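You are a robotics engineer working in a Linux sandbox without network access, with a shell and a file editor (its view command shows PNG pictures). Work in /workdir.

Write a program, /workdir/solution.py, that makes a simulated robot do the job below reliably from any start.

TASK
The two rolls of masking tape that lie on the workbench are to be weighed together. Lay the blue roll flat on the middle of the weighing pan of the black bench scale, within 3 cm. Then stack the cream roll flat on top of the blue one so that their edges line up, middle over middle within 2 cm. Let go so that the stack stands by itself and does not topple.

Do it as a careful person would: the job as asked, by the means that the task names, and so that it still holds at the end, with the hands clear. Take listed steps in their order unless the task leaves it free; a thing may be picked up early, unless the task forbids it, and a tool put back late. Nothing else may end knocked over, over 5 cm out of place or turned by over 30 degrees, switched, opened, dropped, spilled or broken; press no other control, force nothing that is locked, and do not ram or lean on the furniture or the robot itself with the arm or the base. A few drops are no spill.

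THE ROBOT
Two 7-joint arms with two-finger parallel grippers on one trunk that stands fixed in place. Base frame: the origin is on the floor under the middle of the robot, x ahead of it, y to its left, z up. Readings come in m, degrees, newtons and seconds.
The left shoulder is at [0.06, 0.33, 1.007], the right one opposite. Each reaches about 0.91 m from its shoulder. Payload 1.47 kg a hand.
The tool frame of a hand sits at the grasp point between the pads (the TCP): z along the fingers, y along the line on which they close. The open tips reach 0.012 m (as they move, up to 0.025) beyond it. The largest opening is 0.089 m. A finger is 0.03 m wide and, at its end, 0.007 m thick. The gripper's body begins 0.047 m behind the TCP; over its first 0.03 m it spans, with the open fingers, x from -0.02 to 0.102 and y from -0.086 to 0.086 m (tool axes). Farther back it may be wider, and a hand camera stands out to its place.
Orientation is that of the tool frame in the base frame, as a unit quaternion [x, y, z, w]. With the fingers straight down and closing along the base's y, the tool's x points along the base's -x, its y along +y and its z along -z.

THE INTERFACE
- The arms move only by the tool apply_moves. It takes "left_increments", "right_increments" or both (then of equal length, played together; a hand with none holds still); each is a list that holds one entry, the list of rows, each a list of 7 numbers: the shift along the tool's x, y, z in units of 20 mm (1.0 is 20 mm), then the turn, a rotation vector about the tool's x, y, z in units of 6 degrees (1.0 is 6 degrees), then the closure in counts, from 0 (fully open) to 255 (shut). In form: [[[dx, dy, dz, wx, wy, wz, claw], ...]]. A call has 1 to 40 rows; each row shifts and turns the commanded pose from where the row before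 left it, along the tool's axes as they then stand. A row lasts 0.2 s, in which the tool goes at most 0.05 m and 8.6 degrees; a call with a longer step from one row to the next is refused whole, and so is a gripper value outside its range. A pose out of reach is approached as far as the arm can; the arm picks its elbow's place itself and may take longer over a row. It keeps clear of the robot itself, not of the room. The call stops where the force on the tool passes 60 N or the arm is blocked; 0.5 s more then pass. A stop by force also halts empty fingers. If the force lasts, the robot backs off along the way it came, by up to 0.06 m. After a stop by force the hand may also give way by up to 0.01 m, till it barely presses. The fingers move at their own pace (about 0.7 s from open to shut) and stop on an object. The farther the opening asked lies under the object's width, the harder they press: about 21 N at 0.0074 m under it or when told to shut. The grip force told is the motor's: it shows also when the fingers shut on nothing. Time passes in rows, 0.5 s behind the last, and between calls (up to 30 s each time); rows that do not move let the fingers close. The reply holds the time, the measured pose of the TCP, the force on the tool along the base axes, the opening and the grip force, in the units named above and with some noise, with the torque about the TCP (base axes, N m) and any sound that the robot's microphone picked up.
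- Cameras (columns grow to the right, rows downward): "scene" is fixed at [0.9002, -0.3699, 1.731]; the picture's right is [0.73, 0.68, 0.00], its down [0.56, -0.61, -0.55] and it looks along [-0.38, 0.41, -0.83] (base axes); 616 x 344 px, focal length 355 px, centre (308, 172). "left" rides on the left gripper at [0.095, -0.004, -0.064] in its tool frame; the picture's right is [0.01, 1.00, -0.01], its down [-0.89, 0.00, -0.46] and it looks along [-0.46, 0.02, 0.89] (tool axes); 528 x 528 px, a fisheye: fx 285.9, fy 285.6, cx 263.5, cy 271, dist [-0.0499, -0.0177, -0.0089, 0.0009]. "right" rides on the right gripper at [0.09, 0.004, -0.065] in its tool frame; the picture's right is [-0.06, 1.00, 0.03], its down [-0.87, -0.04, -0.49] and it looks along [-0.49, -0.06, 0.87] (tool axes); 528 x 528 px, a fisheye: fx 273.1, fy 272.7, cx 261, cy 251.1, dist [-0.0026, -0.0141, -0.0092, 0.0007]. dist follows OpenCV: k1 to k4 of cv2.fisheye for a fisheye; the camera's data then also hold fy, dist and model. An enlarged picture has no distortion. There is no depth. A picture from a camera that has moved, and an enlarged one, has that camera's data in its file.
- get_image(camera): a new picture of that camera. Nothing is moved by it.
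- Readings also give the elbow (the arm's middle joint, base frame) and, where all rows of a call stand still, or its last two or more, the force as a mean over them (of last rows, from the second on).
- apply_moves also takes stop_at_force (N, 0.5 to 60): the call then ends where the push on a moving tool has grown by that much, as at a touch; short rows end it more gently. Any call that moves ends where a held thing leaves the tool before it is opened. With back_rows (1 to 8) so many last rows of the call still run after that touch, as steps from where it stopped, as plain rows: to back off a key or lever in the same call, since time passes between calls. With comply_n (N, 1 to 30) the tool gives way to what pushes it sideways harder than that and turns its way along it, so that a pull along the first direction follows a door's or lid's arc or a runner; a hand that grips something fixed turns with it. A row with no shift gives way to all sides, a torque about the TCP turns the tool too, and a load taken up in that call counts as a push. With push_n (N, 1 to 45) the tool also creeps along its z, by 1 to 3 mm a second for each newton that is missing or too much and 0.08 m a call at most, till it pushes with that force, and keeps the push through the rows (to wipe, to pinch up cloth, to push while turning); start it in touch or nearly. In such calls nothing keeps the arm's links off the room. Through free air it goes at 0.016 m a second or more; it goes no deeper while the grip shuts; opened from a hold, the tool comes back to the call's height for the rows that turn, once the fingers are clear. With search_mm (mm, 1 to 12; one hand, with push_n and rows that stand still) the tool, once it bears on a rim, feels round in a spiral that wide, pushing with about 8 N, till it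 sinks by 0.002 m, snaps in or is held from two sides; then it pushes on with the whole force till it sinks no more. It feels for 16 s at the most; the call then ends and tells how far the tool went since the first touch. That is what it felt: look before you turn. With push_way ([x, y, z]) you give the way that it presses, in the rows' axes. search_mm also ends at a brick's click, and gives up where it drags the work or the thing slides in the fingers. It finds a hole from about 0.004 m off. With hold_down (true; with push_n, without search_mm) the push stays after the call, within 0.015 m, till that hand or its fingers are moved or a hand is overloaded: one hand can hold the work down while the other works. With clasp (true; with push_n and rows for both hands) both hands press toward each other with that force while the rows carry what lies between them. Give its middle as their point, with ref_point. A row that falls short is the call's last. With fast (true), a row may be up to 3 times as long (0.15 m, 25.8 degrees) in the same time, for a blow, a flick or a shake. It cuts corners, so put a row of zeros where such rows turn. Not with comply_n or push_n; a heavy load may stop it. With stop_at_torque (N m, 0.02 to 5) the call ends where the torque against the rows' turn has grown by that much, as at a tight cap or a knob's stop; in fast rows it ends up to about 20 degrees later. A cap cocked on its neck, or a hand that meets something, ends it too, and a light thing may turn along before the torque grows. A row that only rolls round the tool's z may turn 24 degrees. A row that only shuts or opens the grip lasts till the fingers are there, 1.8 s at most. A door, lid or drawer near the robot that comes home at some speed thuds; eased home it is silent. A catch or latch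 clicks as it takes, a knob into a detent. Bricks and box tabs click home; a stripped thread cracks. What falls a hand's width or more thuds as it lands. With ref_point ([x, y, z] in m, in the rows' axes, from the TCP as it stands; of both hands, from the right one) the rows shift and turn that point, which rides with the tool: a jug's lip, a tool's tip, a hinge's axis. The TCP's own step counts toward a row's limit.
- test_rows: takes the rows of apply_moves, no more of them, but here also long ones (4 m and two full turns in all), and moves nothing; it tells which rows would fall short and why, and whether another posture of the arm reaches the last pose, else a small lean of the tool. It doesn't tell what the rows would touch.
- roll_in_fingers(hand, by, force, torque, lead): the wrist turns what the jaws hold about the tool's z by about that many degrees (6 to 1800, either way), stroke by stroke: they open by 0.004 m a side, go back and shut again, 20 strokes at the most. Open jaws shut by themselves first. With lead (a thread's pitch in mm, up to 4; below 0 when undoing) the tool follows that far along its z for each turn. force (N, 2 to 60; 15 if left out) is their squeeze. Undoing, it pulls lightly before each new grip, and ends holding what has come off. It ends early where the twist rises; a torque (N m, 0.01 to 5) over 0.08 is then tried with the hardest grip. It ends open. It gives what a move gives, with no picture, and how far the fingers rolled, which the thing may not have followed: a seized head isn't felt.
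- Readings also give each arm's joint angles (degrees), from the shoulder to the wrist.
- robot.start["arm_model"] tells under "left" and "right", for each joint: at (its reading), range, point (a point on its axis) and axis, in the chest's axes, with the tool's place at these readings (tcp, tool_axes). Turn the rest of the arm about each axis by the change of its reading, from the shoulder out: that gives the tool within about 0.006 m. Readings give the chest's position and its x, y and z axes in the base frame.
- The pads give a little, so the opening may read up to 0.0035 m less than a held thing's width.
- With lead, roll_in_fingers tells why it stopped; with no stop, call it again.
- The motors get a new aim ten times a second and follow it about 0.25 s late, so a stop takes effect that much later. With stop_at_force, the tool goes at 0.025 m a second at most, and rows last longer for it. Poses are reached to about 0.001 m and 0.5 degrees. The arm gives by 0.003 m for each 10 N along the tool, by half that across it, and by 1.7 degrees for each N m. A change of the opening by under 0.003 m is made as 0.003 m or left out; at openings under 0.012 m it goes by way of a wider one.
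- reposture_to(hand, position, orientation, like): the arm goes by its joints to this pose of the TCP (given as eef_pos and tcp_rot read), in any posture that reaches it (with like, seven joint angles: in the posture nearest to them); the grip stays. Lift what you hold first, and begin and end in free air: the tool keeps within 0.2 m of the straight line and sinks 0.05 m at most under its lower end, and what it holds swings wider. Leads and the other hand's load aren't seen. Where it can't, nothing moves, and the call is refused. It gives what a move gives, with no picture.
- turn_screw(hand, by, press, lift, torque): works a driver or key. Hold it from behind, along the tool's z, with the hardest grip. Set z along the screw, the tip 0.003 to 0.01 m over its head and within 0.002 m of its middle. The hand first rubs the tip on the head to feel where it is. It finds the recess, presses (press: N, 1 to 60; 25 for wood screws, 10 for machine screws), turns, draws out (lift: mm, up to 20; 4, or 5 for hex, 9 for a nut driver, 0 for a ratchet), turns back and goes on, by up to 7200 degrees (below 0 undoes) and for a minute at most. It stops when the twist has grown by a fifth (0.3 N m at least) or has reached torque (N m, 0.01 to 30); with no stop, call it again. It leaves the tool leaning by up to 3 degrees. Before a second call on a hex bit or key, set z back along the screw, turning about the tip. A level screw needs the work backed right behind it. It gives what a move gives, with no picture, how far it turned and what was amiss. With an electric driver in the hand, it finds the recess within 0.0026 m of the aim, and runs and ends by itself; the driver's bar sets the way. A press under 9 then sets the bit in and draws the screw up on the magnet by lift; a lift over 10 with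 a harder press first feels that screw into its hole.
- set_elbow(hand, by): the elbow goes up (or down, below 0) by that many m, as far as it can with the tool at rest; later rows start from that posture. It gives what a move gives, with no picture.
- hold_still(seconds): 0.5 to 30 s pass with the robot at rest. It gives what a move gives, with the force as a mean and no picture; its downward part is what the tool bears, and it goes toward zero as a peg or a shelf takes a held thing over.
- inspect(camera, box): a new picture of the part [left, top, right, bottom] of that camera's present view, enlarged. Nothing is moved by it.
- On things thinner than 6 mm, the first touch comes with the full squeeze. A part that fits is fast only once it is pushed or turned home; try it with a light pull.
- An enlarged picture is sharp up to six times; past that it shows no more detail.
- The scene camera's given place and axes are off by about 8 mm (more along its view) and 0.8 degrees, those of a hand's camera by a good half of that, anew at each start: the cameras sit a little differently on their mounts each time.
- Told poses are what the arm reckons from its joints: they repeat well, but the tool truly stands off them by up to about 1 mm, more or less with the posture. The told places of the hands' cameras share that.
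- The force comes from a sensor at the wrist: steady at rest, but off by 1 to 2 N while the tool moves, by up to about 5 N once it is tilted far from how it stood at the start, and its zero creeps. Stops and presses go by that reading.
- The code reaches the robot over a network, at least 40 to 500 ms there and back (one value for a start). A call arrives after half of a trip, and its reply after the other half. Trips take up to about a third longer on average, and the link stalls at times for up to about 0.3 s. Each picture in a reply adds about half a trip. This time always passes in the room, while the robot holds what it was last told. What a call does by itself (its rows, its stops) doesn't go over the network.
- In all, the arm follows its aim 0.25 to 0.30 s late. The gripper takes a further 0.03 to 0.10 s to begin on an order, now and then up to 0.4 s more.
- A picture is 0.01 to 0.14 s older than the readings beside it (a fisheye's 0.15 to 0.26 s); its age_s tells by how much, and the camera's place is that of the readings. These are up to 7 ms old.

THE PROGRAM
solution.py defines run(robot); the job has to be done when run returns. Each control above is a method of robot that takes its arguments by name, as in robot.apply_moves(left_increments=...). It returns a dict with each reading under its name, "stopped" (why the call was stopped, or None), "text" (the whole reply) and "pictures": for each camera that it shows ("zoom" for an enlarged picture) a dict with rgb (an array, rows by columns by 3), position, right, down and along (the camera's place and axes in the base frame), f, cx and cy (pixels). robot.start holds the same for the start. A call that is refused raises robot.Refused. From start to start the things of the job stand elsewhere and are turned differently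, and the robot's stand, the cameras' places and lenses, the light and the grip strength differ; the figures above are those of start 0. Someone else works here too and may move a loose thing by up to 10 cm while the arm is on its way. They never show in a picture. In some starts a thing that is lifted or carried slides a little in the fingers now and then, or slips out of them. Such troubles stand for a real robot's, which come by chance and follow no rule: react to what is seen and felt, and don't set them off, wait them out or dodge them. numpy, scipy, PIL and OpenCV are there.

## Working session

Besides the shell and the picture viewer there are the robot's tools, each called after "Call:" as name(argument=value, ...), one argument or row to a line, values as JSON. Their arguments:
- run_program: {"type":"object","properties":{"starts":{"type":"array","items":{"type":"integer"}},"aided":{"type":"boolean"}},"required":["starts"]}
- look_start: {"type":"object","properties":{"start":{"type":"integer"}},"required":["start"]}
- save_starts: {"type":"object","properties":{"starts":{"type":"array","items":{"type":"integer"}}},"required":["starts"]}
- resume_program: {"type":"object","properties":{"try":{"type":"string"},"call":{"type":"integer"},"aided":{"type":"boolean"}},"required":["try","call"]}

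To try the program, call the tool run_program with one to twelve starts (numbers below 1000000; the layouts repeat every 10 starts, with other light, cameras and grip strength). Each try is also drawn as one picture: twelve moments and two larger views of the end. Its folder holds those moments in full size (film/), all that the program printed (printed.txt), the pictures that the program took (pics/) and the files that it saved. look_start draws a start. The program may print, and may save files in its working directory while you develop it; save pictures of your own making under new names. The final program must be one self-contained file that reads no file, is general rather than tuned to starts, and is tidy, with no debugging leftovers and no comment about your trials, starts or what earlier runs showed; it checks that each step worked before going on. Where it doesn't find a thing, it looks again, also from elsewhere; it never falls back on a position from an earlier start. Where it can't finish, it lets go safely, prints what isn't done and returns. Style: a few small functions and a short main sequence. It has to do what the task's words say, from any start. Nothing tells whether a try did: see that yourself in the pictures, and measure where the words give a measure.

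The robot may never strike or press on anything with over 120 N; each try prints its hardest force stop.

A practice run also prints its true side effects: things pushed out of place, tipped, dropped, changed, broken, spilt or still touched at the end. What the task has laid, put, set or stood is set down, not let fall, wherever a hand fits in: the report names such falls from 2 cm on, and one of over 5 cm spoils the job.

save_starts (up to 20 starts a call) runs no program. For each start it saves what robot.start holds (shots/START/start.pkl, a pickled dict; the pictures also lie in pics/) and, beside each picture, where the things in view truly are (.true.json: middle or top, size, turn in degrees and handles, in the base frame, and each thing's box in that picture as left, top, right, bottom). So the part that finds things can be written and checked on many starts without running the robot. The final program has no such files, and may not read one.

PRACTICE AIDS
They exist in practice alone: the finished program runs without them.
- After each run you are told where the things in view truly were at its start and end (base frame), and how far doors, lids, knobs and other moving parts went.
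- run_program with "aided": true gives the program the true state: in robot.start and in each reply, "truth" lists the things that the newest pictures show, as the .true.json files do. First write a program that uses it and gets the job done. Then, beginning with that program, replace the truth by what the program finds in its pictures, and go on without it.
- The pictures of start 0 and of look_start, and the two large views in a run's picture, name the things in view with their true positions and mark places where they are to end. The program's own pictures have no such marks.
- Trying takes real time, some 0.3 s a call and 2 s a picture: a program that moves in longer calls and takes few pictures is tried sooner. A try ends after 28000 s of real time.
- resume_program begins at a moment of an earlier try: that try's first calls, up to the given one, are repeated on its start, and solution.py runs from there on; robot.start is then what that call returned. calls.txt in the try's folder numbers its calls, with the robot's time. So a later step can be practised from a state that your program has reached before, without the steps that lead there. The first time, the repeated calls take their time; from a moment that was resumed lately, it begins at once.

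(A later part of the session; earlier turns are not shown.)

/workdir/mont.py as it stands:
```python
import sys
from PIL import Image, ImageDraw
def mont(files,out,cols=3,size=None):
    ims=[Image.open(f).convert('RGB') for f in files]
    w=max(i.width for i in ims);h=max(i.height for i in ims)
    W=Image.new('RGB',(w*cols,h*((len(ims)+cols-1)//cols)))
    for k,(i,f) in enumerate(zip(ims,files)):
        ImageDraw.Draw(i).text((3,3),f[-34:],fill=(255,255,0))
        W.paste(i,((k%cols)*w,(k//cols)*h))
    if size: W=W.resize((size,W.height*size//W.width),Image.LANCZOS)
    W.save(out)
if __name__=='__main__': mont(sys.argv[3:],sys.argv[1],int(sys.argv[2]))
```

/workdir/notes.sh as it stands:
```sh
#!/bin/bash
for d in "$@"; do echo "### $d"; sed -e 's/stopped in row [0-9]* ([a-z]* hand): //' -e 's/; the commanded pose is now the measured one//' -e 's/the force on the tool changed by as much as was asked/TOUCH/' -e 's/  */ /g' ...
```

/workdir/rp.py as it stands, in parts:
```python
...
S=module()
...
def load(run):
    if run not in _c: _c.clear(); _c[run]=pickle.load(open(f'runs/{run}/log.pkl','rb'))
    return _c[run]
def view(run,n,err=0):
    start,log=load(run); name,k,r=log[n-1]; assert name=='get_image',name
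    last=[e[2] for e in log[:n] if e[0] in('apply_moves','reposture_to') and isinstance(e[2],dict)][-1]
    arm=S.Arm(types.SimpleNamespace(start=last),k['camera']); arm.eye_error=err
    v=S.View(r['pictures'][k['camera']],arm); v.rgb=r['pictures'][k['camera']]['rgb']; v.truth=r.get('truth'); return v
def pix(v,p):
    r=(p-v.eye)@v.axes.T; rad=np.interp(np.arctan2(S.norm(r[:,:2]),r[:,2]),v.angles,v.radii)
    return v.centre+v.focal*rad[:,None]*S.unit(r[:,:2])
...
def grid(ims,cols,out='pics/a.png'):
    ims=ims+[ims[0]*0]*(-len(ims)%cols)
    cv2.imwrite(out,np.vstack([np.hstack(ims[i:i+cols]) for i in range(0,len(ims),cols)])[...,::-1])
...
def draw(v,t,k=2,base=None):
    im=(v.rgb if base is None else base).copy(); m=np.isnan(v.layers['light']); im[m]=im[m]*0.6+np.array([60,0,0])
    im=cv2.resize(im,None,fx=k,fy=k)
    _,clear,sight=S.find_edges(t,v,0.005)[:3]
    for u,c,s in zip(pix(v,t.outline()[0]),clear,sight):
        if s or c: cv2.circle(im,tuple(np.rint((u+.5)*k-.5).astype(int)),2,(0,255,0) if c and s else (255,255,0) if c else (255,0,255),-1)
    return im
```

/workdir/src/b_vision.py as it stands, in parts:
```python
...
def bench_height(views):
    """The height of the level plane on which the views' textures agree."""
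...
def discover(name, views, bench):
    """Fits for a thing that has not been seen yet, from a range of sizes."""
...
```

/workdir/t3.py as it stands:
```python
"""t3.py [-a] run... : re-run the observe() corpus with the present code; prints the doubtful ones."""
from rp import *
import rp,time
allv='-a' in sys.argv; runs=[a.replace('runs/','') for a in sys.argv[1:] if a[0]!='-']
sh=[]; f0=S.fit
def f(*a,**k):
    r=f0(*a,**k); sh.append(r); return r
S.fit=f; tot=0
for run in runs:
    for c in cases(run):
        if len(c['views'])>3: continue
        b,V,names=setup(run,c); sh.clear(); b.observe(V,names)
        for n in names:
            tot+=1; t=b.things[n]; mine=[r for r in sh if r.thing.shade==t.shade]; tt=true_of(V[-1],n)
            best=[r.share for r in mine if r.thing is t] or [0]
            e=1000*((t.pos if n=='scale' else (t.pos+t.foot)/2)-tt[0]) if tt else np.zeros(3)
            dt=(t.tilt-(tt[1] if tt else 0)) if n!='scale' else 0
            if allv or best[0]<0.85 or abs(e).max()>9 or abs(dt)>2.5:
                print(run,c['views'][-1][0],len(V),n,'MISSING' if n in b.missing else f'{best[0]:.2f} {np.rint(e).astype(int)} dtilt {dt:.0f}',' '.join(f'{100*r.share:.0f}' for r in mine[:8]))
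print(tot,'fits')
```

Call:
run_program(
  starts=[11,13,14,15,16,17,18,19],
  aided=true,
)

```text
start 11: the program ran to its end; ended at 241 s after 140 calls; force stops 0; side effects: none; picture: runs/005_start11/film.png
truly, at the start (base frame, m): masking tape middle [0.733, -0.145, 0.942], turned 9.0 degrees; bench scale pan top [0.678, 0.137, 0.948], turned -90.0 degrees; masking tape middle [0.588, -0.24, 0.942], turned 154.0 degrees; bench scale tare button middle [0.567, 0.079, 0.949], slid to -0.0 (shut 0.0, open 0.002); lid middle [0.612, 0.362, 1.164], turned -94.0 degrees; motor oil bottle middle [0.612, 0.362, 1.05], turned -94.0 degrees; bench scale middle [0.659, 0.137, 0.939], turned -90.0 degrees
truly, at the end (base frame, m): masking tape middle [0.674, 0.138, 0.961], turned -38.0 degrees; bench scale pan top [0.678, 0.137, 0.948], turned -90.0 degrees; masking tape middle [0.676, 0.136, 0.988], turned 74.0 degrees; lid middle [0.612, 0.362, 1.164], turned -94.0 degrees; motor oil bottle middle [0.612, 0.362, 1.05], turned -94.0 degrees
truly, parts that move: bench scale tare button slides from 0 (shut) to 2 (open) mm: -0 at the start, -0 to -0 on the way, -0 at the end
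Looking again: the cream roll is not where it was.
Done: the blue roll lies on the middle of the pan, the cream roll on it.

start 13: the program ran to its end; ended at 125 s after 88 calls; force stops 0; side effects: none; picture: runs/005_start13/film.png
truly, at the start (base frame, m): masking tape middle [0.446, -0.12, 0.932], turned 81.0 degrees; bench scale pan top [0.396, 0.258, 0.938], turned -89.0 degrees; masking tape middle [0.297, -0.066, 0.932], turned -63.0 degrees; bench scale tare button middle [0.289, 0.198, 0.939], slid to -0.0 (shut 0.0, open 0.002); bench scale middle [0.377, 0.258, 0.929], turned -89.0 degrees; lid middle [0.643, 0.278, 1.085], turned 160.0 degrees; measuring beaker middle [0.595, -0.329, 0.945], turned -142.0 degrees; penetrating oil can middle [0.643, 0.278, 1.007], turned 160.0 degrees; yellow spout middle [0.7, 0.105, 0.925], turned -123.0 degrees; steel flat bar middle [0.582, -0.592, 0.925], turned -122.0 degrees; jointing paste tube middle [0.698, -0.012, 0.933], turned -106.0 degrees; cross-head screwdriver middle [0.752, -0.29, 0.931], turned 38.0 degrees; metal bottle cap middle [0.742, 0.199, 0.928], turned -88.0 degrees
truly, at the end (base frame, m): masking tape middle [0.394, 0.259, 0.951], turned 75.0 degrees; bench scale pan top [0.396, 0.258, 0.938], turned -89.0 degrees; masking tape middle [0.396, 0.257, 0.977], turned -12.0 degrees; funnel middle [0.481, 0.587, 0.984], turned 151.0 degrees; bench scale middle [0.377, 0.258, 0.929], turned -89.0 degrees; lid middle [0.643, 0.278, 1.085], turned 160.0 degrees
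truly, parts that move: bench scale tare button slides from 0 (shut) to 2 (open) mm: -0 at the start, -0 to -0 on the way, -0 at the end
Looking again: the blue roll is not where it was.
Done: the blue roll lies on the middle of the pan, the cream roll on it.

start 14: the program ran to its end; ended at 181 s after 118 calls; force stops 0; side effects: none; picture: runs/005_start14/film.png
truly, at the start (base frame, m): masking tape middle [0.733, -0.192, 0.944], turned -43.0 degrees; bench scale pan top [0.687, 0.249, 0.949], turned -87.0 degrees; masking tape middle [0.564, 0.05, 0.944], turned 76.0 degrees; vice screw bar middle [0.481, -0.737, 0.979], turned to -0.0 degrees (shut 0.0, open 200.0); vice jaw middle [0.559, -0.731, 1.004], slid to -0.0 (shut 0.0, open 0.084); bench scale tare button middle [0.581, 0.186, 0.95], slid to -0.0 (shut 0.0, open 0.002); lid middle [0.656, -0.471, 1.14], turned 140.0 degrees; motor oil bottle middle [0.656, -0.471, 1.039], turned 140.0 degrees; bench scale middle [0.668, 0.248, 0.94], turned -87.0 degrees; lid middle [0.629, 0.46, 1.185], turned -31.0 degrees; deionised water bottle middle [0.629, 0.46, 1.062], turned -31.0 degrees
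truly, at the end (base frame, m): masking tape middle [0.688, 0.252, 0.962], turned 54.0 degrees; bench scale pan top [0.687, 0.249, 0.949], turned -87.0 degrees; masking tape middle [0.697, 0.261, 0.989], turned 74.0 degrees; lid middle [0.629, 0.46, 1.185], turned -31.0 degrees; lid middle [0.656, -0.471, 1.14], turned 140.0 degrees; deionised water bottle middle [0.629, 0.46, 1.062], turned -31.0 degrees; vice screw bar middle [0.481, -0.737, 0.979], turned to -0.0 degrees (shut 0.0, open 200.0); motor oil bottle middle [0.656, -0.471, 1.039], turned 140.0 degrees
truly, parts that move: vice screw bar turns from 0 (shut) to 200 (open) degrees: -0 at the start, -0 to -0 on the way, -0 at the end; vice jaw slides from 0 (shut) to 84 (open) mm: -0 at the start, -0 to -0 on the way, -0 at the end; bench scale tare button slides from 0 (shut) to 2 (open) mm: -0 at the start, -0 to -0 on the way, -0 at the end
Looking again: the blue roll is not where it was.
Done: the blue roll lies on the middle of the pan, the cream roll on it.

start 15: the program ran to its end; ended at 117 s after 78 calls; force stops 0; side effects: none; picture: runs/005_start15/film.png
truly, at the start (base frame, m): masking tape middle [0.48, -0.155, 0.937], turned 179.0 degrees; bench scale pan top [0.406, 0.124, 0.943], turned -92.0 degrees; masking tape middle [0.251, -0.269, 0.937], turned -65.0 degrees; bench scale tare button middle [0.296, 0.069, 0.944], slid to -0.0 (shut 0.0, open 0.002); bench scale middle [0.387, 0.124, 0.933], turned -92.0 degrees; lid middle [0.306, -0.535, 1.165], turned -125.0 degrees; lid middle [0.638, 0.223, 1.162], turned 132.0 degrees; motor oil bottle middle [0.306, -0.535, 1.048], turned -125.0 degrees; deionised water bottle middle [0.638, 0.223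, 1.047], turned 132.0 degrees; measuring beaker middle [0.461, -0.5, 0.95], turned -95.0 degrees; jointing paste tube middle [0.705, -0.098, 0.938], turned -114.0 degrees; yellow spout middle [0.723, 0.017, 0.93], turned -131.0 degrees; cross-head screwdriver middle [0.679, -0.355, 0.936], turned 8.0 degrees
truly, at the end (base frame, m): masking tape middle [0.404, 0.122, 0.956], turned -176.0 degrees; bench scale pan top [0.406, 0.124, 0.943], turned -92.0 degrees; masking tape middle [0.405, 0.121, 0.982], turned -67.0 degrees; lid middle [0.306, -0.535, 1.165], turned -125.0 degrees; motor oil bottle middle [0.306, -0.535, 1.048], turned -125.0 degrees; measuring beaker middle [0.461, -0.5, 0.95], turned -95.0 degrees; steel flat bar middle [0.439, -0.69, 0.93], turned -127.0 degrees; lid middle [0.638, 0.223, 1.162], turned 132.0 degrees
truly, parts that move: bench scale tare button slides from 0 (shut) to 2 (open) mm: -0 at the start, -0 to -0 on the way, -0 at the end
Done: the blue roll lies on the middle of the pan, the cream roll on it.

start 16: the program ran to its end; ended at 131 s after 78 calls; force stops 0; side effects: none; picture: runs/005_start16/film.png
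truly, at the start (base frame, m): masking tape middle [0.477, 0.111, 0.836], turned -143.0 degrees; bench scale pan top [0.466, 0.318, 0.841], turned -105.0 degrees; masking tape middle [0.457, -0.071, 0.836], turned -145.0 degrees; measuring beaker middle [0.551, -0.26, 0.848], turned -155.0 degrees; bench scale tare button middle [0.358, 0.294, 0.842], slid to -0.0 (shut 0.0, open 0.002); bench scale middle [0.45, 0.323, 0.833], turned -105.0 degrees; jointing paste tube middle [0.691, -0.029, 0.837], turned -113.0 degrees; cross-head screwdriver middle [0.716, -0.26, 0.835], turned 20.0 degrees; red screwdriver middle [0.743, -0.015, 0.83], turned 89.0 degrees; yellow spout middle [0.706, 0.075, 0.829], turned -130.0 degrees; crumpled tissue middle [0.766, -0.167, 0.832], its own corners [[0.742, -0.139, 0.826], [0.743, -0.174, 0.826], [0.783, -0.211, 0.825], [0.776, -0.14, 0.826]], 91% lying open; thickest hex key middle [0.77, -0.167, 0.828], turned -3.0 degrees; oily rag middle [0.764, -0.02, 0.826], its own corners [[0.648, 0.112, 0.825], [0.609, -0.17, 0.825], [0.945, -0.086, 0.825], [0.853, 0.162, 0.825]], 100% lying open; yellow oil can middle [0.771, 0.055, 0.853], turned 16.0 degrees; black cover plate middle [0.757, -0.229, 0.825], turned -95.0 degrees; black pump head middle [0.794, 0.037, 0.848], turned 16.0 degrees
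truly, at the end (base frame, m): masking tape middle [0.464, 0.321, 0.853], turned -137.0 degrees; bench scale pan top [0.466, 0.318, 0.841], turned -105.0 degrees; masking tape middle [0.465, 0.321, 0.876], turned -134.0 degrees
truly, parts that move: bench scale tare button slides from 0 (shut) to 2 (open) mm: -0 at the start, -0 to -0 on the way, -0 at the end; oil can trigger turns from 0 (shut) to 12 (open) degrees: -0 at the start, -0 to -0 on the way, -0 at the end; bud box lid turns from 0 (shut) to 115 (open) degrees: -0 at the start, -0 to -0 on the way, -0 at the end
Done: the blue roll lies on the middle of the pan, the cream roll on it.

start 17: the program ran to its end; ended at 129 s after 76 calls; force stops 0; side effects: none; picture: runs/005_start17/film.png
truly, at the start (base frame, m): masking tape middle [0.331, -0.239, 0.845], turned 102.0 degrees; bench scale pan top [0.408, 0.203, 0.85], turned -88.0 degrees; masking tape middle [0.455, -0.086, 0.845], turned -80.0 degrees; lid middle [0.437, -0.421, 1.033], turned 117.0 degrees; bench scale tare button middle [0.311, 0.147, 0.851], slid to -0.0 (shut 0.0, open 0.002); bench scale middle [0.391, 0.202, 0.842], turned -88.0 degrees; motor oil bottle middle [0.437, -0.421, 0.937], turned 117.0 degrees; measuring beaker middle [0.54, -0.376, 0.857], turned -117.0 degrees; cross-head screwdriver middle [0.644, -0.303, 0.844], turned -6.0 degrees; yellow spout middle [0.663, 0.047, 0.839], turned -125.0 degrees; jointing paste tube middle [0.656, -0.058, 0.846], turned -109.0 degrees; metal bottle cap middle [0.704, 0.13, 0.841], turned -90.0 degrees; yellow oil can middle [0.729, 0.033, 0.862], turned 21.0 degrees; steel flat bar middle [0.537, -0.573, 0.839], turned -46.0 degrees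; crumpled tissue middle [0.742, -0.191, 0.841], its own corners [[0.716, -0.164, 0.835], [0.72, -0.199, 0.835], [0.763, -0.233, 0.835], [0.75, -0.162, 0.835]], 90% lying open; thickest hex key middle [0.746, -0.19, 0.837], turned 2.0 degrees
truly, at the end (base frame, m): masking tape middle [0.405, 0.203, 0.862], turned 136.0 degrees; bench scale pan top [0.408, 0.203, 0.85], turned -88.0 degrees; masking tape middle [0.408, 0.205, 0.886], turned -75.0 degrees; lid middle [0.437, -0.421, 1.033], turned 117.0 degrees; motor oil bottle middle [0.437, -0.421, 0.937], turned 117.0 degrees
truly, parts that move: bench scale tare button slides from 0 (shut) to 2 (open) mm: -0 at the start, -0 to -0 on the way, -0 at the end; bud box lid turns from 0 (shut) to 115 (open) degrees: -0 at the start, -0 to -0 on the way, -0 at the end; oil can trigger turns from 0 (shut) to 12 (open) degrees: -0 at the start, -0 to -0 on the way, -0 at the end; pump outlet turns from 0 (shut) to 4 (open) degrees: -0 at the start, -0 to -0 on the way, -0 at the end
Done: the blue roll lies on the middle of the pan, the cream roll on it.

start 18: the program ran to its end; ended at 479 s after 325 calls; force stops 0; side effects: none; picture: runs/005_start18/film.png
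truly, at the start (base frame, m): masking tape middle [0.729, -0.137, 0.952], turned 84.0 degrees; bench scale pan top [0.669, 0.157, 0.958], turned -87.0 degrees; masking tape middle [0.578, -0.258, 0.952], turned -72.0 degrees; bench scale tare button middle [0.561, 0.091, 0.959], slid to -0.0 (shut 0.0, open 0.002); bench scale middle [0.65, 0.156, 0.949], turned -87.0 degrees
truly, at the end (base frame, m): masking tape middle [0.666, 0.157, 0.972], turned 126.0 degrees; bench scale pan top [0.669, 0.157, 0.958], turned -87.0 degrees; masking tape middle [0.665, 0.158, 0.999], turned -53.0 degrees
truly, parts that move: bench scale tare button slides from 0 (shut) to 2 (open) mm: -0 at the start, -0 to -0 on the way, -0 at the end
Looking again: the fingers met something before they were astride the blue roll.
Looking again: the fingers met something before they were astride the blue roll.
Looking again: the fingers met something before they were astride the blue roll.
Looking again: the fingers met something before they were astride the blue roll.
Looking again: the fingers met something before they were astride the blue roll.
Looking again: the fingers met something before they were astride the blue roll.
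Looking again: the fingers met something before they were astride the blue roll.
Looking again: the fingers met something before they were astride the blue roll.
Looking again: the fingers met something before they were astride the blue roll.
Looking again: the fingers met something before they were astride the blue roll.
Looking again: the fingers met something before they were astride the blue roll.
Looking again: the fingers met something before they were astride the blue roll.
Looking again: the fingers met something before they were astride the blue roll.
Done: the blue roll lies on the middle of the pan, the cream roll on it.

start 19: the program ran to its end; ended at 463 s after 326 calls; force stops 0; side effects: none; picture: runs/005_start19/film.png
truly, at the start (base frame, m): masking tape middle [0.549, -0.199, 0.821], turned -89.0 degrees; bench scale pan top [0.495, 0.197, 0.826], turned -81.0 degrees; masking tape middle [0.437, 0.021, 0.821], turned 130.0 degrees; bench scale tare button middle [0.408, 0.132, 0.827], slid to -0.0 (shut 0.0, open 0.002); lid middle [0.605, -0.43, 1.001], turned -17.0 degrees; bench scale middle [0.479, 0.195, 0.817], turned -81.0 degrees; motor oil bottle middle [0.605, -0.43, 0.908], turned -17.0 degrees; measuring beaker middle [0.744, -0.301, 0.832], turned -143.0 degrees
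truly, at the end (base frame, m): masking tape middle [0.549, -0.199, 0.821], turned -89.0 degrees; bench scale pan top [0.495, 0.197, 0.826], turned -81.0 degrees; masking tape middle [0.437, 0.021, 0.821], turned 130.0 degrees; lid middle [0.605, -0.43, 1.001], turned -17.0 degrees
truly, parts that move: bench scale tare button slides from 0 (shut) to 2 (open) mm: -0 at the start, -0 to -0 on the way, -0 at the end
Looking again: the fingers met something before they were astride the blue roll.
Looking again: the fingers met something before they were astride the blue roll.
Looking again: the fingers met something before they were astride the blue roll.
Looking again: the fingers met something before they were astride the blue roll.
Looking again: the fingers met something before they were astride the blue roll.
Looking again: the fingers met something before they were astride the blue roll.
Looking again: the fingers met something before they were astride the blue roll.
Looking again: the fingers met something before they were astride the blue roll.
Looking again: the fingers met something before they were astride the blue roll.
Looking again: the fingers met something before they were astride the blue roll.
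Looking again: the fingers met something before they were astride the blue roll.
Looking again: the fingers met something before they were astride the blue roll.
Looking again: the fingers met something before they were astride the blue roll.
Looking again: the fingers met something before they were astride the blue roll.
Looking again: the fingers met something before they were astride the blue roll.
Looking again: the fingers met something before they were astride the blue roll.
Looking again: the fingers met something before they were astride the blue roll.
Looking again: the fingers met something before they were astride the blue roll.
Looking again: the fingers met something before they were astride the blue roll.
Looking again: the fingers met something before they were astride the blue roll.
Not done: laying the blue roll on the pan and stacking the cream roll on the blue one (too many attempts).
```

```bash
cd /workdir && sed -i "s#-e 's/  \*/ /g'#-e 's/; the commanded pose now lies.*tool got//' -e 's/  */ /g'#" notes.sh && W=420 ./notes.sh 005_start19 | head -8; W=420 ./notes.sh 005_start18 | head -7;  ./notes.sh 005_start18 | grep -E "GRASP|bench" | tail -12; W=420 ./notes.sh 005_start14
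```

```text
### 005_start19
[ 24 t= 29.4] stock 0.802 blue [ 0.551 -0.197 0.811] tilt 0 err [ 2 2 -10] tt 0 | cream [0.437 0.025 0.814] tilt 0 err [ 0 4 -7] tt 0 | scale [0.496 0.202 0.819] err [ 1 5 -7] tt 0 c99 c0 c15 c99 c99 c0 c13 c27 l97 l0 l64 l64 l94 l66 l0 l0 b100 b98 [[46.7, 14.2, 24.5], [44.0, 19.3, 21.5], [203.4, 161.2, 18.0]]
[ 25 t= 29.4] == GRASP blue -> scale right [ 0.529 -0.235 0.828] [-30. -0. 0.]
[ 29 t= 45.6] observe 1 blue [ 0.556 -0.2 0.803] tilt 0 err [ 7 -1 -18] tt 0 b100
[ 31 t= 46.7] observe 1 blue [ 0.556 -0.2 0.803] tilt 0 err [ 7 -1 -18] tt 0 b99
[ 32 t= 50.4] stopped right TOUCH [0.534, -0.2385, 0.831] [-0.2, 0.4, 0.6] 0.054
[ 39 t= 55.3] observe 3 blue [ 0.556 -0.2 0.802] tilt 0 err [ 7 -1 -19] tt 0 b99
[ 42 t= 59.5] == GRASP blue -> scale right [ 0.533 -0.239 0.819] [-30. -0. 0.]
### 005_start18
[ 24 t= 30.5] stock 0.933 blue [ 0.731 -0.135 0.945] tilt 0 err [ 2 2 -7] tt 0 | cream [ 0.58 -0.257 0.943] tilt 0 err [ 2 1 -9] tt 0 | scale [0.67 0.161 0.952] err [ 1 4 -6] tt 0 c100 c0 c100 b99 b98 l91 l59 l46 l44 l97 l66 l0 l0 [[53.5, 15.8, 27.5], [51.0, 21.6, 26.0], [233.3, 181.5, 18.0]]
[ 25 t= 30.5] == GRASP blue -> scale right [ 0.687 -0.16 0.96 ] [-60. -0. 0.]
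[ 29 t= 46.6] observe 1 blue [ 0.737 -0.139 0.936] tilt 0 err [ 8 -2 -16] tt 0 b100
[ 31 t= 47.8] observe 1 blue [ 0.737 -0.14 0.935] tilt 0 err [ 8 -3 -17] tt 0 b100
[ 32 t= 52.0] stopped right TOUCH [0.6935, -0.1643, 0.9604] [0.1, 0.0, 0.8] 0.0539
[ 39 t= 57.4] observe 3 blue [ 0.737 -0.139 0.936] tilt 0 err [ 8 -2 -16] tt 0 b100
[162 t=237.4] == GRASP blue -> scale right [ 0.69 -0.157 0.951] [-70. 0. 0.]
[177 t=260.1] == GRASP blue -> scale right [ 0.693 -0.167 0.951] [-60. -0. 0.]
[192 t=283.1] == GRASP blue -> scale right [ 0.69 -0.157 0.952] [-70. 0. 0.]
[207 t=306.4] == GRASP blue -> scale right [ 0.693 -0.166 0.951] [-60. -0. 0.]
[222 t=328.8] == GRASP blue -> scale right [ 0.693 -0.165 0.952] [-60. -0. 0.]
[227 t=340.7] bench 0.9379 right eye 0.0151
[246 t=364.0] == GRASP blue -> scale left [ 0.524 -0.075 0.969] [120. -0. 0.]
[253 t=378.6] bench 0.9388 left eye 0.001
[273 t=401.6] == GRASP cream -> blue right [ 0.555 -0.213 0.966] [-150. 0. -0.]
[280 t=417.1] bench 0.9379 right eye 0.0136
[299 t=442.2] == GRASP cream -> blue left [ 0.527 -0.075 0.968] [120. -0. -0.]
[306 t=456.8] bench 0.9387 left eye -0.0003
### 005_start14
[ 24 t= 37.0] stock 0.932 blue [ 0.737 -0.195 0.944] tilt 0 err [ 4 -3 0] tt 0 | cream [0.568 0.052 0.944] tilt 0 err [4 2 0] tt 0 | scale [0.69 0.253 0.95 ] err [3 4 1] tt 0 b78 b0 b65 b0 b0 c90 c100 c99 c0 l44 l44 l0 l47 l97 l65 l73 l46 [[52.2, 15.8, 27.5], [49.5, 22.2, 26.0], [230.9, 186.9, 18.0]]
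[ 25 t= 37.0] == GRASP blue -> scale right [ 0.7 -0.227 0.959] [-50. -0. 0.]
[ 29 t= 54.6] observe 1 blue [ 0.752 -0.259 0.941] tilt 0 err [ 6 -1 -3] tt 0 b1 b17 b1 b100
[ 36 t= 60.4] observe 3 blue [ 0.752 -0.26 0.94 ] tilt 0 err [ 6 -2 -4] tt 0 b100
[ 39 t= 65.1] == GRASP blue -> scale right [ 0.703 -0.251 0.956] [-100. -0. 0.]
[ 43 t= 73.3] observe 1 blue [ 0.75 -0.263 0.939] tilt 0 err [ 4 -5 -5] tt 0 b100
[ 45 t= 74.6] observe 1 blue [ 0.75 -0.263 0.94 ] tilt 0 err [ 4 -5 -4] tt 0 b100
[ 46 t= 79.6] stopped right TOUCH [0.702, -0.2541, 0.953] [-0.2, -0.4, 1.0] 0.054
[ 46 t= 79.6] bench 0.9306 right eye 0.0046
[ 50 t= 83.3] observe 1 blue [ 0.752 -0.266 0.985] tilt 0 err [ 4 -4 2] tt 0 b100
[ 50 t= 83.3] carry blue [0.69 0.253 0.948] False [-100. -0. -0.] 0.0208
[ 52 t= 89.9] carry blue [ 0.56 -0.1 0.931] True [-0. -0. -0.] 0.0208
[ 54 t= 91.2] carry blue [ 0.56 -0.1 0.931] True [-0. -0. -0.] 0.0208
[ 55 t= 95.2] stopped right TOUCH [0.5577, -0.1531, 0.9593] [-0.1, 0.1, -0.1] 0.0208
[ 62 t=100.9] observe 3 blue [ 0.56 -0.102 0.946] tilt 0 err [3 3 2] tt 0 b8 b100
[ 65 t=104.8] == GRASP blue -> scale left [ 0.529 -0.064 0.961] [40. 0. 0.]
[ 69 t=112.9] observe 1 blue [ 0.562 -0.105 0.943] tilt 0 err [ 5 0 -1] tt 0 b100
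[ 71 t=114.1] observe 1 blue [ 0.562 -0.105 0.942] tilt 0 err [ 5 0 -2] tt 0 b100
[ 72 t=119.0] stopped left TOUCH [0.5301, -0.0676, 0.9526] [-0.2, 0.2, 1.0] 0.0535
[ 72 t=119.0] bench 0.9303 left eye 0.0014
[ 76 t=122.8] observe 1 blue [ 0.566 -0.104 0.984] tilt 0 err [6 0 1] tt 0 b100
[ 78 t=127.9] carry blue [0.69 0.253 0.948] True [40. 0. 0.] 0.0195
[ 79 t=127.9] observe 1 blue [0.689 0.254 0.985] tilt 0 err [5 0 1] tt 0 | scale [0.69 0.25 0.947] err [ 3 1 -2] tt 0 b98 l91
[ 81 t=129.5] carry blue [0.69 0.25 0.947] True [40. -0. -0.] 0.0195
[ 82 t=132.1] stopped left TOUCH [0.6549, 0.286, 0.9775] [0.0, -0.1, 0.6] 0.0195
[ 89 t=137.9] observe 3 blue [0.691 0.25 0.963] tilt 0 err [5 0 1] tt 0 | scale [0.691 0.25 0.948] err [ 4 1 -1] tt 0 b88 l90
[ 92 t=142.6] == GRASP cream -> blue left [0.529 0.02 0.959] [130. -0. 0.]
[ 96 t=151.3] observe 1 cream [0.565 0.055 0.945] tilt 0 err [1 5 1] tt 0 c94
[ 98 t=152.6] observe 1 cream [0.565 0.055 0.946] tilt 0 err [1 5 2] tt 0 c93
[ 99 t=157.9] stopped left TOUCH [0.5282, 0.0231, 0.9528] [-0.3, 0.2, 1.3] 0.054
[ 99 t=157.9] bench 0.9303 left eye -0.0014
[103 t=161.6] observe 1 cream [0.567 0.057 0.983] tilt 0 err [ 1 5 -1] tt 0 c100
[105 t=165.6] carry cream [0.691 0.25 0.977] True [130. 0. 0.] 0.0205
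[106 t=165.6] observe 1 blue [0.686 0.255 0.96 ] tilt 0 err [ 0 5 -2] tt 0 | cream [0.692 0.249 1.007] tilt 0 err [1 4 0] tt 0 | scale MISSING c98 b100 l22 l53 l29 l18 l20 l11
[108 t=167.5] carry cream [0.686 0.255 0.973] True [130. 1. 1.] 0.0205
[109 t=169.7] stopped left TOUCH [0.6467, 0.2218, 1.0037] [-0.1, -0.2, 0.8] 0.0205
[116 t=175.4] observe 3 blue [0.688 0.258 0.96 ] tilt 0 err [ 0 6 -2] tt 0 | cream [0.697 0.264 0.989] tilt 0 err [0 3 0] tt 0 | scale [0.686 0.257 0.947] err [-1 8 -2] tt 0 c91 b100 l85
[118 t=180.9] END cpu 13.1
```

```bash
cd /workdir && for s in 11 13 15 16 17; do W=900 ./notes.sh 005_start$s | grep -E "###|stock|bench" | sed -e 's/ [blc][0-9][0-9]*//g' ; done; python3 mont.py pics/a.png 4 runs/005_start1?/map.png
```

```text
### 005_start11
[ 24 t= 37.3] stock 0.929 blue [ 0.734 -0.142 0.941] tilt 0 err [ 1 3 -1] tt 0 | cream [ 0.589 -0.238 0.941] tilt 0 err [ 1 2 -1] tt 0 | scale [0.669 0.14 0.948] err [-9 3 0] tt 0 [[53.0, 15.6, 27.5], [50.3, 21.5, 26.0], [231.6, 181.1, 18.0]]
[ 30 t= 61.2] bench 0.9285 right eye 0.0007
[ 56 t=107.7] bench 0.9288 left eye 0.0049
[ 95 t=167.9] bench 0.9283 right eye -0.0028
[121 t=216.3] bench 0.9289 left eye 0.0026
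### 005_start13
[ 24 t= 29.8] stock 0.919 blue [ 0.452 -0.119 0.932] tilt 1 err [6 1 0] tt 0 | cream [ 0.302 -0.065 0.932] tilt 0 err [5 1 0] tt 0 | scale [0.395 0.262 0.936] err [-1 4 -2] tt 0 [[51.8, 16.4, 26.0], [49.2, 20.9, 24.5], [228.5, 179.9, 18.0]]
[ 44 t= 67.9] bench 0.9188 right eye 0.0008
[ 69 t=103.4] bench 0.9189 left eye 0.0007
### 005_start15
[ 24 t= 30.6] stock 0.929 blue [ 0.473 -0.155 0.941] tilt 0 err [-7 0 4] tt 0 | cream [ 0.245 -0.269 0.943] tilt 0 err [-6 0 6] tt 0 | scale [0.398 0.123 0.946] err [-8 -1 3] tt 0 [[51.7, 16.4, 26.0], [49.0, 20.1, 24.5], [227.2, 175.8, 18.0]]
[ 32 t= 55.0] bench 0.9226 right eye -0.0098
[ 59 t= 93.3] bench 0.9238 left eye 0.0018
### 005_start16
[ 24 t= 36.1] stock 0.826 blue [0.48 0.117 0.84 ] tilt 0 err [3 6 4] tt 0 | cream [ 0.455 -0.073 0.836] tilt 0 err [-2 -2 0] tt 0 | scale [0.463 0.319 0.841] err [-3 1 0] tt 0 [[46.8, 14.6, 24.5], [44.4, 20.2, 23.0], [206.5, 169.2, 18.0]]
[ 32 t= 61.3] bench 0.8241 left eye -0.0023
[ 59 t=103.4] bench 0.8238 left eye -0.0056
### 005_start17
[ 24 t= 35.7] stock 0.835 blue [ 0.331 -0.236 0.843] tilt 0 err [ 0 3 -2] tt 0 | cream [ 0.455 -0.083 0.845] tilt 0 err [0 3 0] tt 0 | scale [0.406 0.207 0.85 ] err [-2 4 0] tt 0 [[47.6, 15.2, 23.0], [44.6, 19.6, 21.5], [207.1, 164.2, 18.0]]
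[ 32 t= 61.2] bench 0.8335 left eye 0.002
[ 57 t=102.7] bench 0.8331 right eye 0.0007
```

View /workdir/pics/a.png

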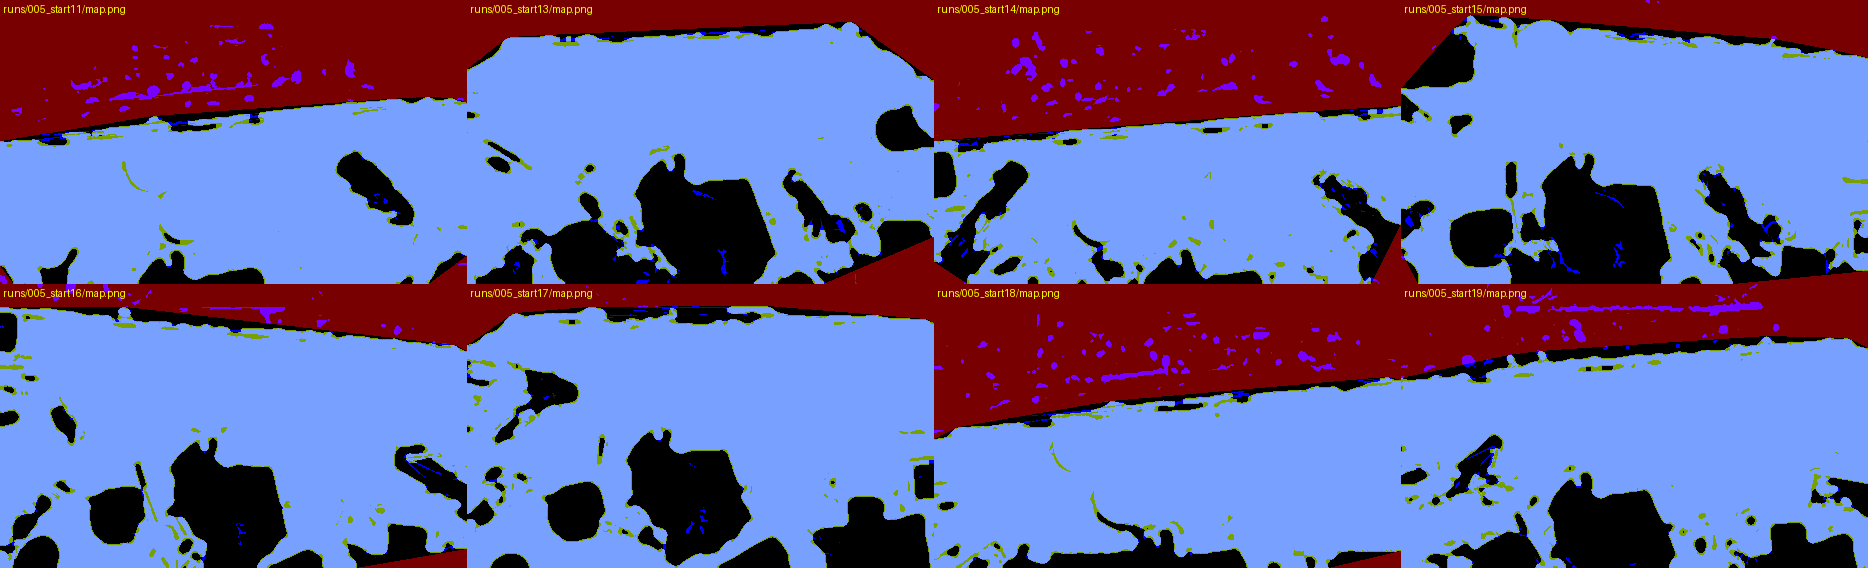

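```bash
cd /workdir && python3 - <<'EOF'
from rp import *
st,log=load('005_start14')
for n in range(105,114):
    name,k,r=log[n-1]
    if name=='apply_moves': print(n,len(k['left_increments'][0]),np.round(k['left_increments'][0][0],2).tolist(),r['time'],r['left_eef_pos'],r['left_tcp_rot'],r['left_contact_force'],r['left_wrist_torque'],r['left_width'],r['left_joint angles'],[l for l in r['text'].split('\n') if not l.startswith(('left','right','chest','time'))])
    elif name=='get_image': print(n,[(t['centre'],t['yaw'],t['tilt']) for t in r['truth'] if t['name']=='masking tape'])
grid([view('005_start14',n).rgb for n in (106,112,114)],3)
EOF
sed -n 107,113p runs/005_start14/calls.txt | cut -c1-200; ls runs/005_start14 runs/005_start14/film
```

```text
105 15 [-0.0, 0.0, -0.09, 0.01, 0.02, 0.0, 255.0] 165.6 [0.653, 0.2162, 1.022] [0.906, -0.424, 0.0, 0.001] [0.0, 0.1, -0.8] [-0.03, 0.04, -0.01] 0.0205 [4.8, 26.6, 8.5, 72.6, -3.7, 81.0, -37.2] []
106 [([0.686, 0.25, 0.962], 57.0, 0), ([0.691, 0.245, 1.007], 76.0, 0)]
108 3 [-0.01, -0.01, 0.2, -0.06, 0.05, 0.0, 255.0] 167.5 [0.6466, 0.2219, 1.0183] [0.905, -0.424, 0.002, 0.007] [0.0, -0.2, -0.7] [0.0, 0.05, -0.01] 0.0205 [3.8, 24.6, 8.6, 76.2, -2.8, 79.3, -38.1] []
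109 35 [-0.0, -0.0, 0.15, 0.0, 0.0, 0.0, 255.0] 169.7 [0.6467, 0.2218, 1.0037] [0.906, -0.423, 0.001, 0.004] [-0.1, -0.2, 0.8] [0.05, 0.08, 0.01] 0.0205 [3.9, 24.6, 8.5, 78.6, -3.1, 77.0, -37.8] ["stopped in row 8 (left hand): the force on the tool changed by as much as was asked; the commanded pose now lies on the row's line, as far along as the tool got"]
110 2 [0.0, 0.0, 0.0, 0.0, 0.0, 0.0, 100.0] 171.1 [0.6468, 0.2218, 1.0037] [0.906, -0.423, 0.001, 0.004] [0.0, 0.1, 0.4] [-0.01, 0.01, -0.01] 0.0535 [3.9, 24.6, 8.5, 78.6, -3.1, 77.0, -37.8] []
111 3 [-0.0, 0.0, -1.25, 0.0, 0.0, 0.0, 100.0] 172.4 [0.6465, 0.2222, 1.0536] [0.906, -0.423, 0.002, 0.004] [0.2, 0.1, 0.3] [0.0, 0.03, -0.01] 0.0535 [4.3, 25.5, 8.5, 69.2, -3.2, 85.6, -37.9] []
112 [([0.688, 0.252, 0.962], 54.0, 0), ([0.697, 0.261, 0.989], 74.0, 0)]
113 3 [0.75, 0.37, -0.75, -0.0, -0.01, -0.0, 100.0] 173.8 [0.6541, 0.1899, 1.0838] [0.906, -0.423, 0.002, 0.004] [-0.1, 0.0, 0.3] [0.01, 0.0, -0.01] 0.0535 [7.9, 31.6, 9.1, 54.6, -4.3, 93.9, -34.8] []
107 166.3 s test_rows
108 167.5 s apply_moves
109 169.7 s apply_moves
110 171.1 s apply_moves
111 172.4 s apply_moves
112 172.4 s get_image
113 173.8 s apply_moves
runs/005_start14:
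calls.txt
cases.pkl
film
film.png
log.pkl
map.png
notes.txt
pics
printed.txt
solution.py

runs/005_start14/film:
00_0s.png
01_16s.png
02_33s.png
03_54s.png
04_65s.png
05_80s.png
06_101s.png
07_113s.png
08_128s.png
09_143s.png
10_168s.png
11_181s.png
```

View /workdir/pics/a.png

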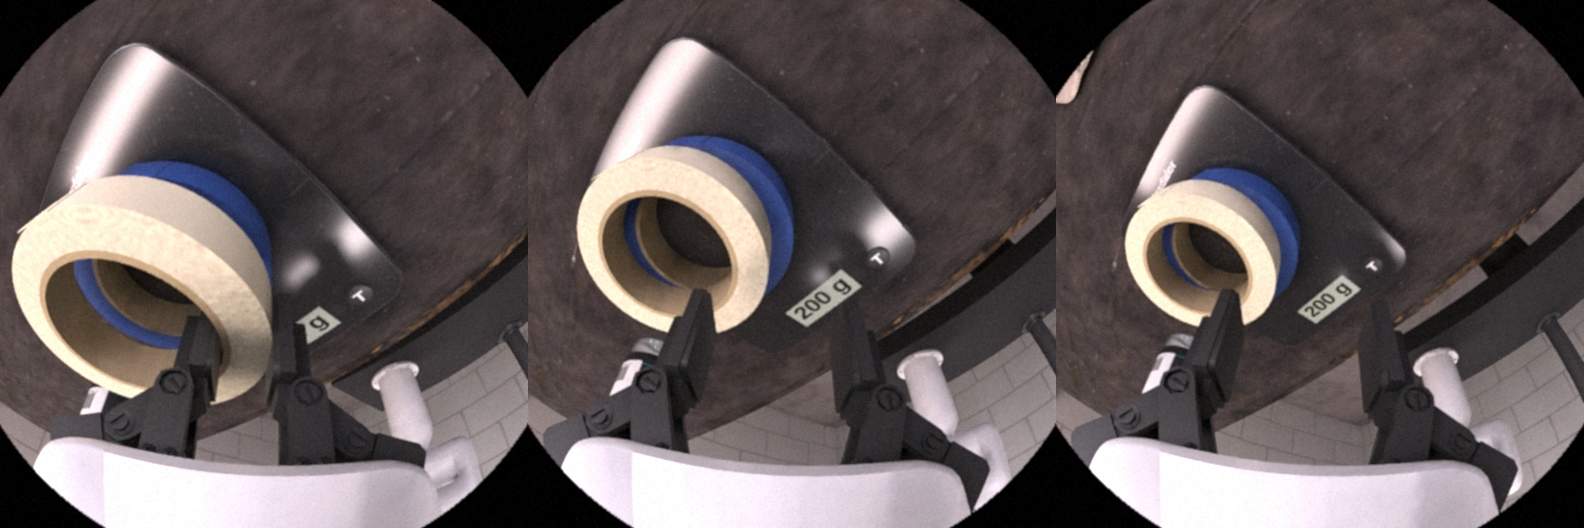

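```bash
cd /workdir && python3 t3.py runs/005_start1[1-8] | grep -v "^005_start18 .*blue [01]\.[09]" ; python3 - <<'EOF'
from rp import *
run='005_start14'; st,log=load(run)
idx=[i+1 for i,e in enumerate(log[:24]) if e[0]=='get_image']
ims=[]
for part in (idx[:4],idx[4:]):
    V=[view(run,n) for n in part]; h=S.bench_height(V)
    f=max(S.discover('blue',V,h),key=lambda f:f.share); print(log[part[0]-1][1],h,f.share,f.evidence,1000*f.thing.size)
    for v in V:
        u=np.rint(pix(v,f.thing.pos[None])[0]).astype(int).clip(50,478)
        ims.append(draw(v,f.thing,4)[4*u[1]-200:4*u[1]+200,4*u[0]-200:4*u[0]+200])
grid(ims,4)
EOF
```

```text
005_start11 34 1 blue 0.82 [ 1  4 -1] dtilt -4 82
005_start13 61 3 blue 0.84 [6 0 1] dtilt 0 84
005_start14 106 1 scale MISSING 22 53 29 18 20 11
005_start14 116 3 scale 0.85 [-1  8 -2] dtilt 0 85
005_start18 174 3 blue 0.88 [  8  -4 -17] dtilt 0 88
159 fits
{'camera': 'left'} 0.9340000000000002 0.7791666666666667 222266.81490312 [52.2 15.8 27.5]
{'camera': 'right'} 0.9300000000000002 0.648936170212766 78452.78774766062 [49.1 15.3 27.5]
```

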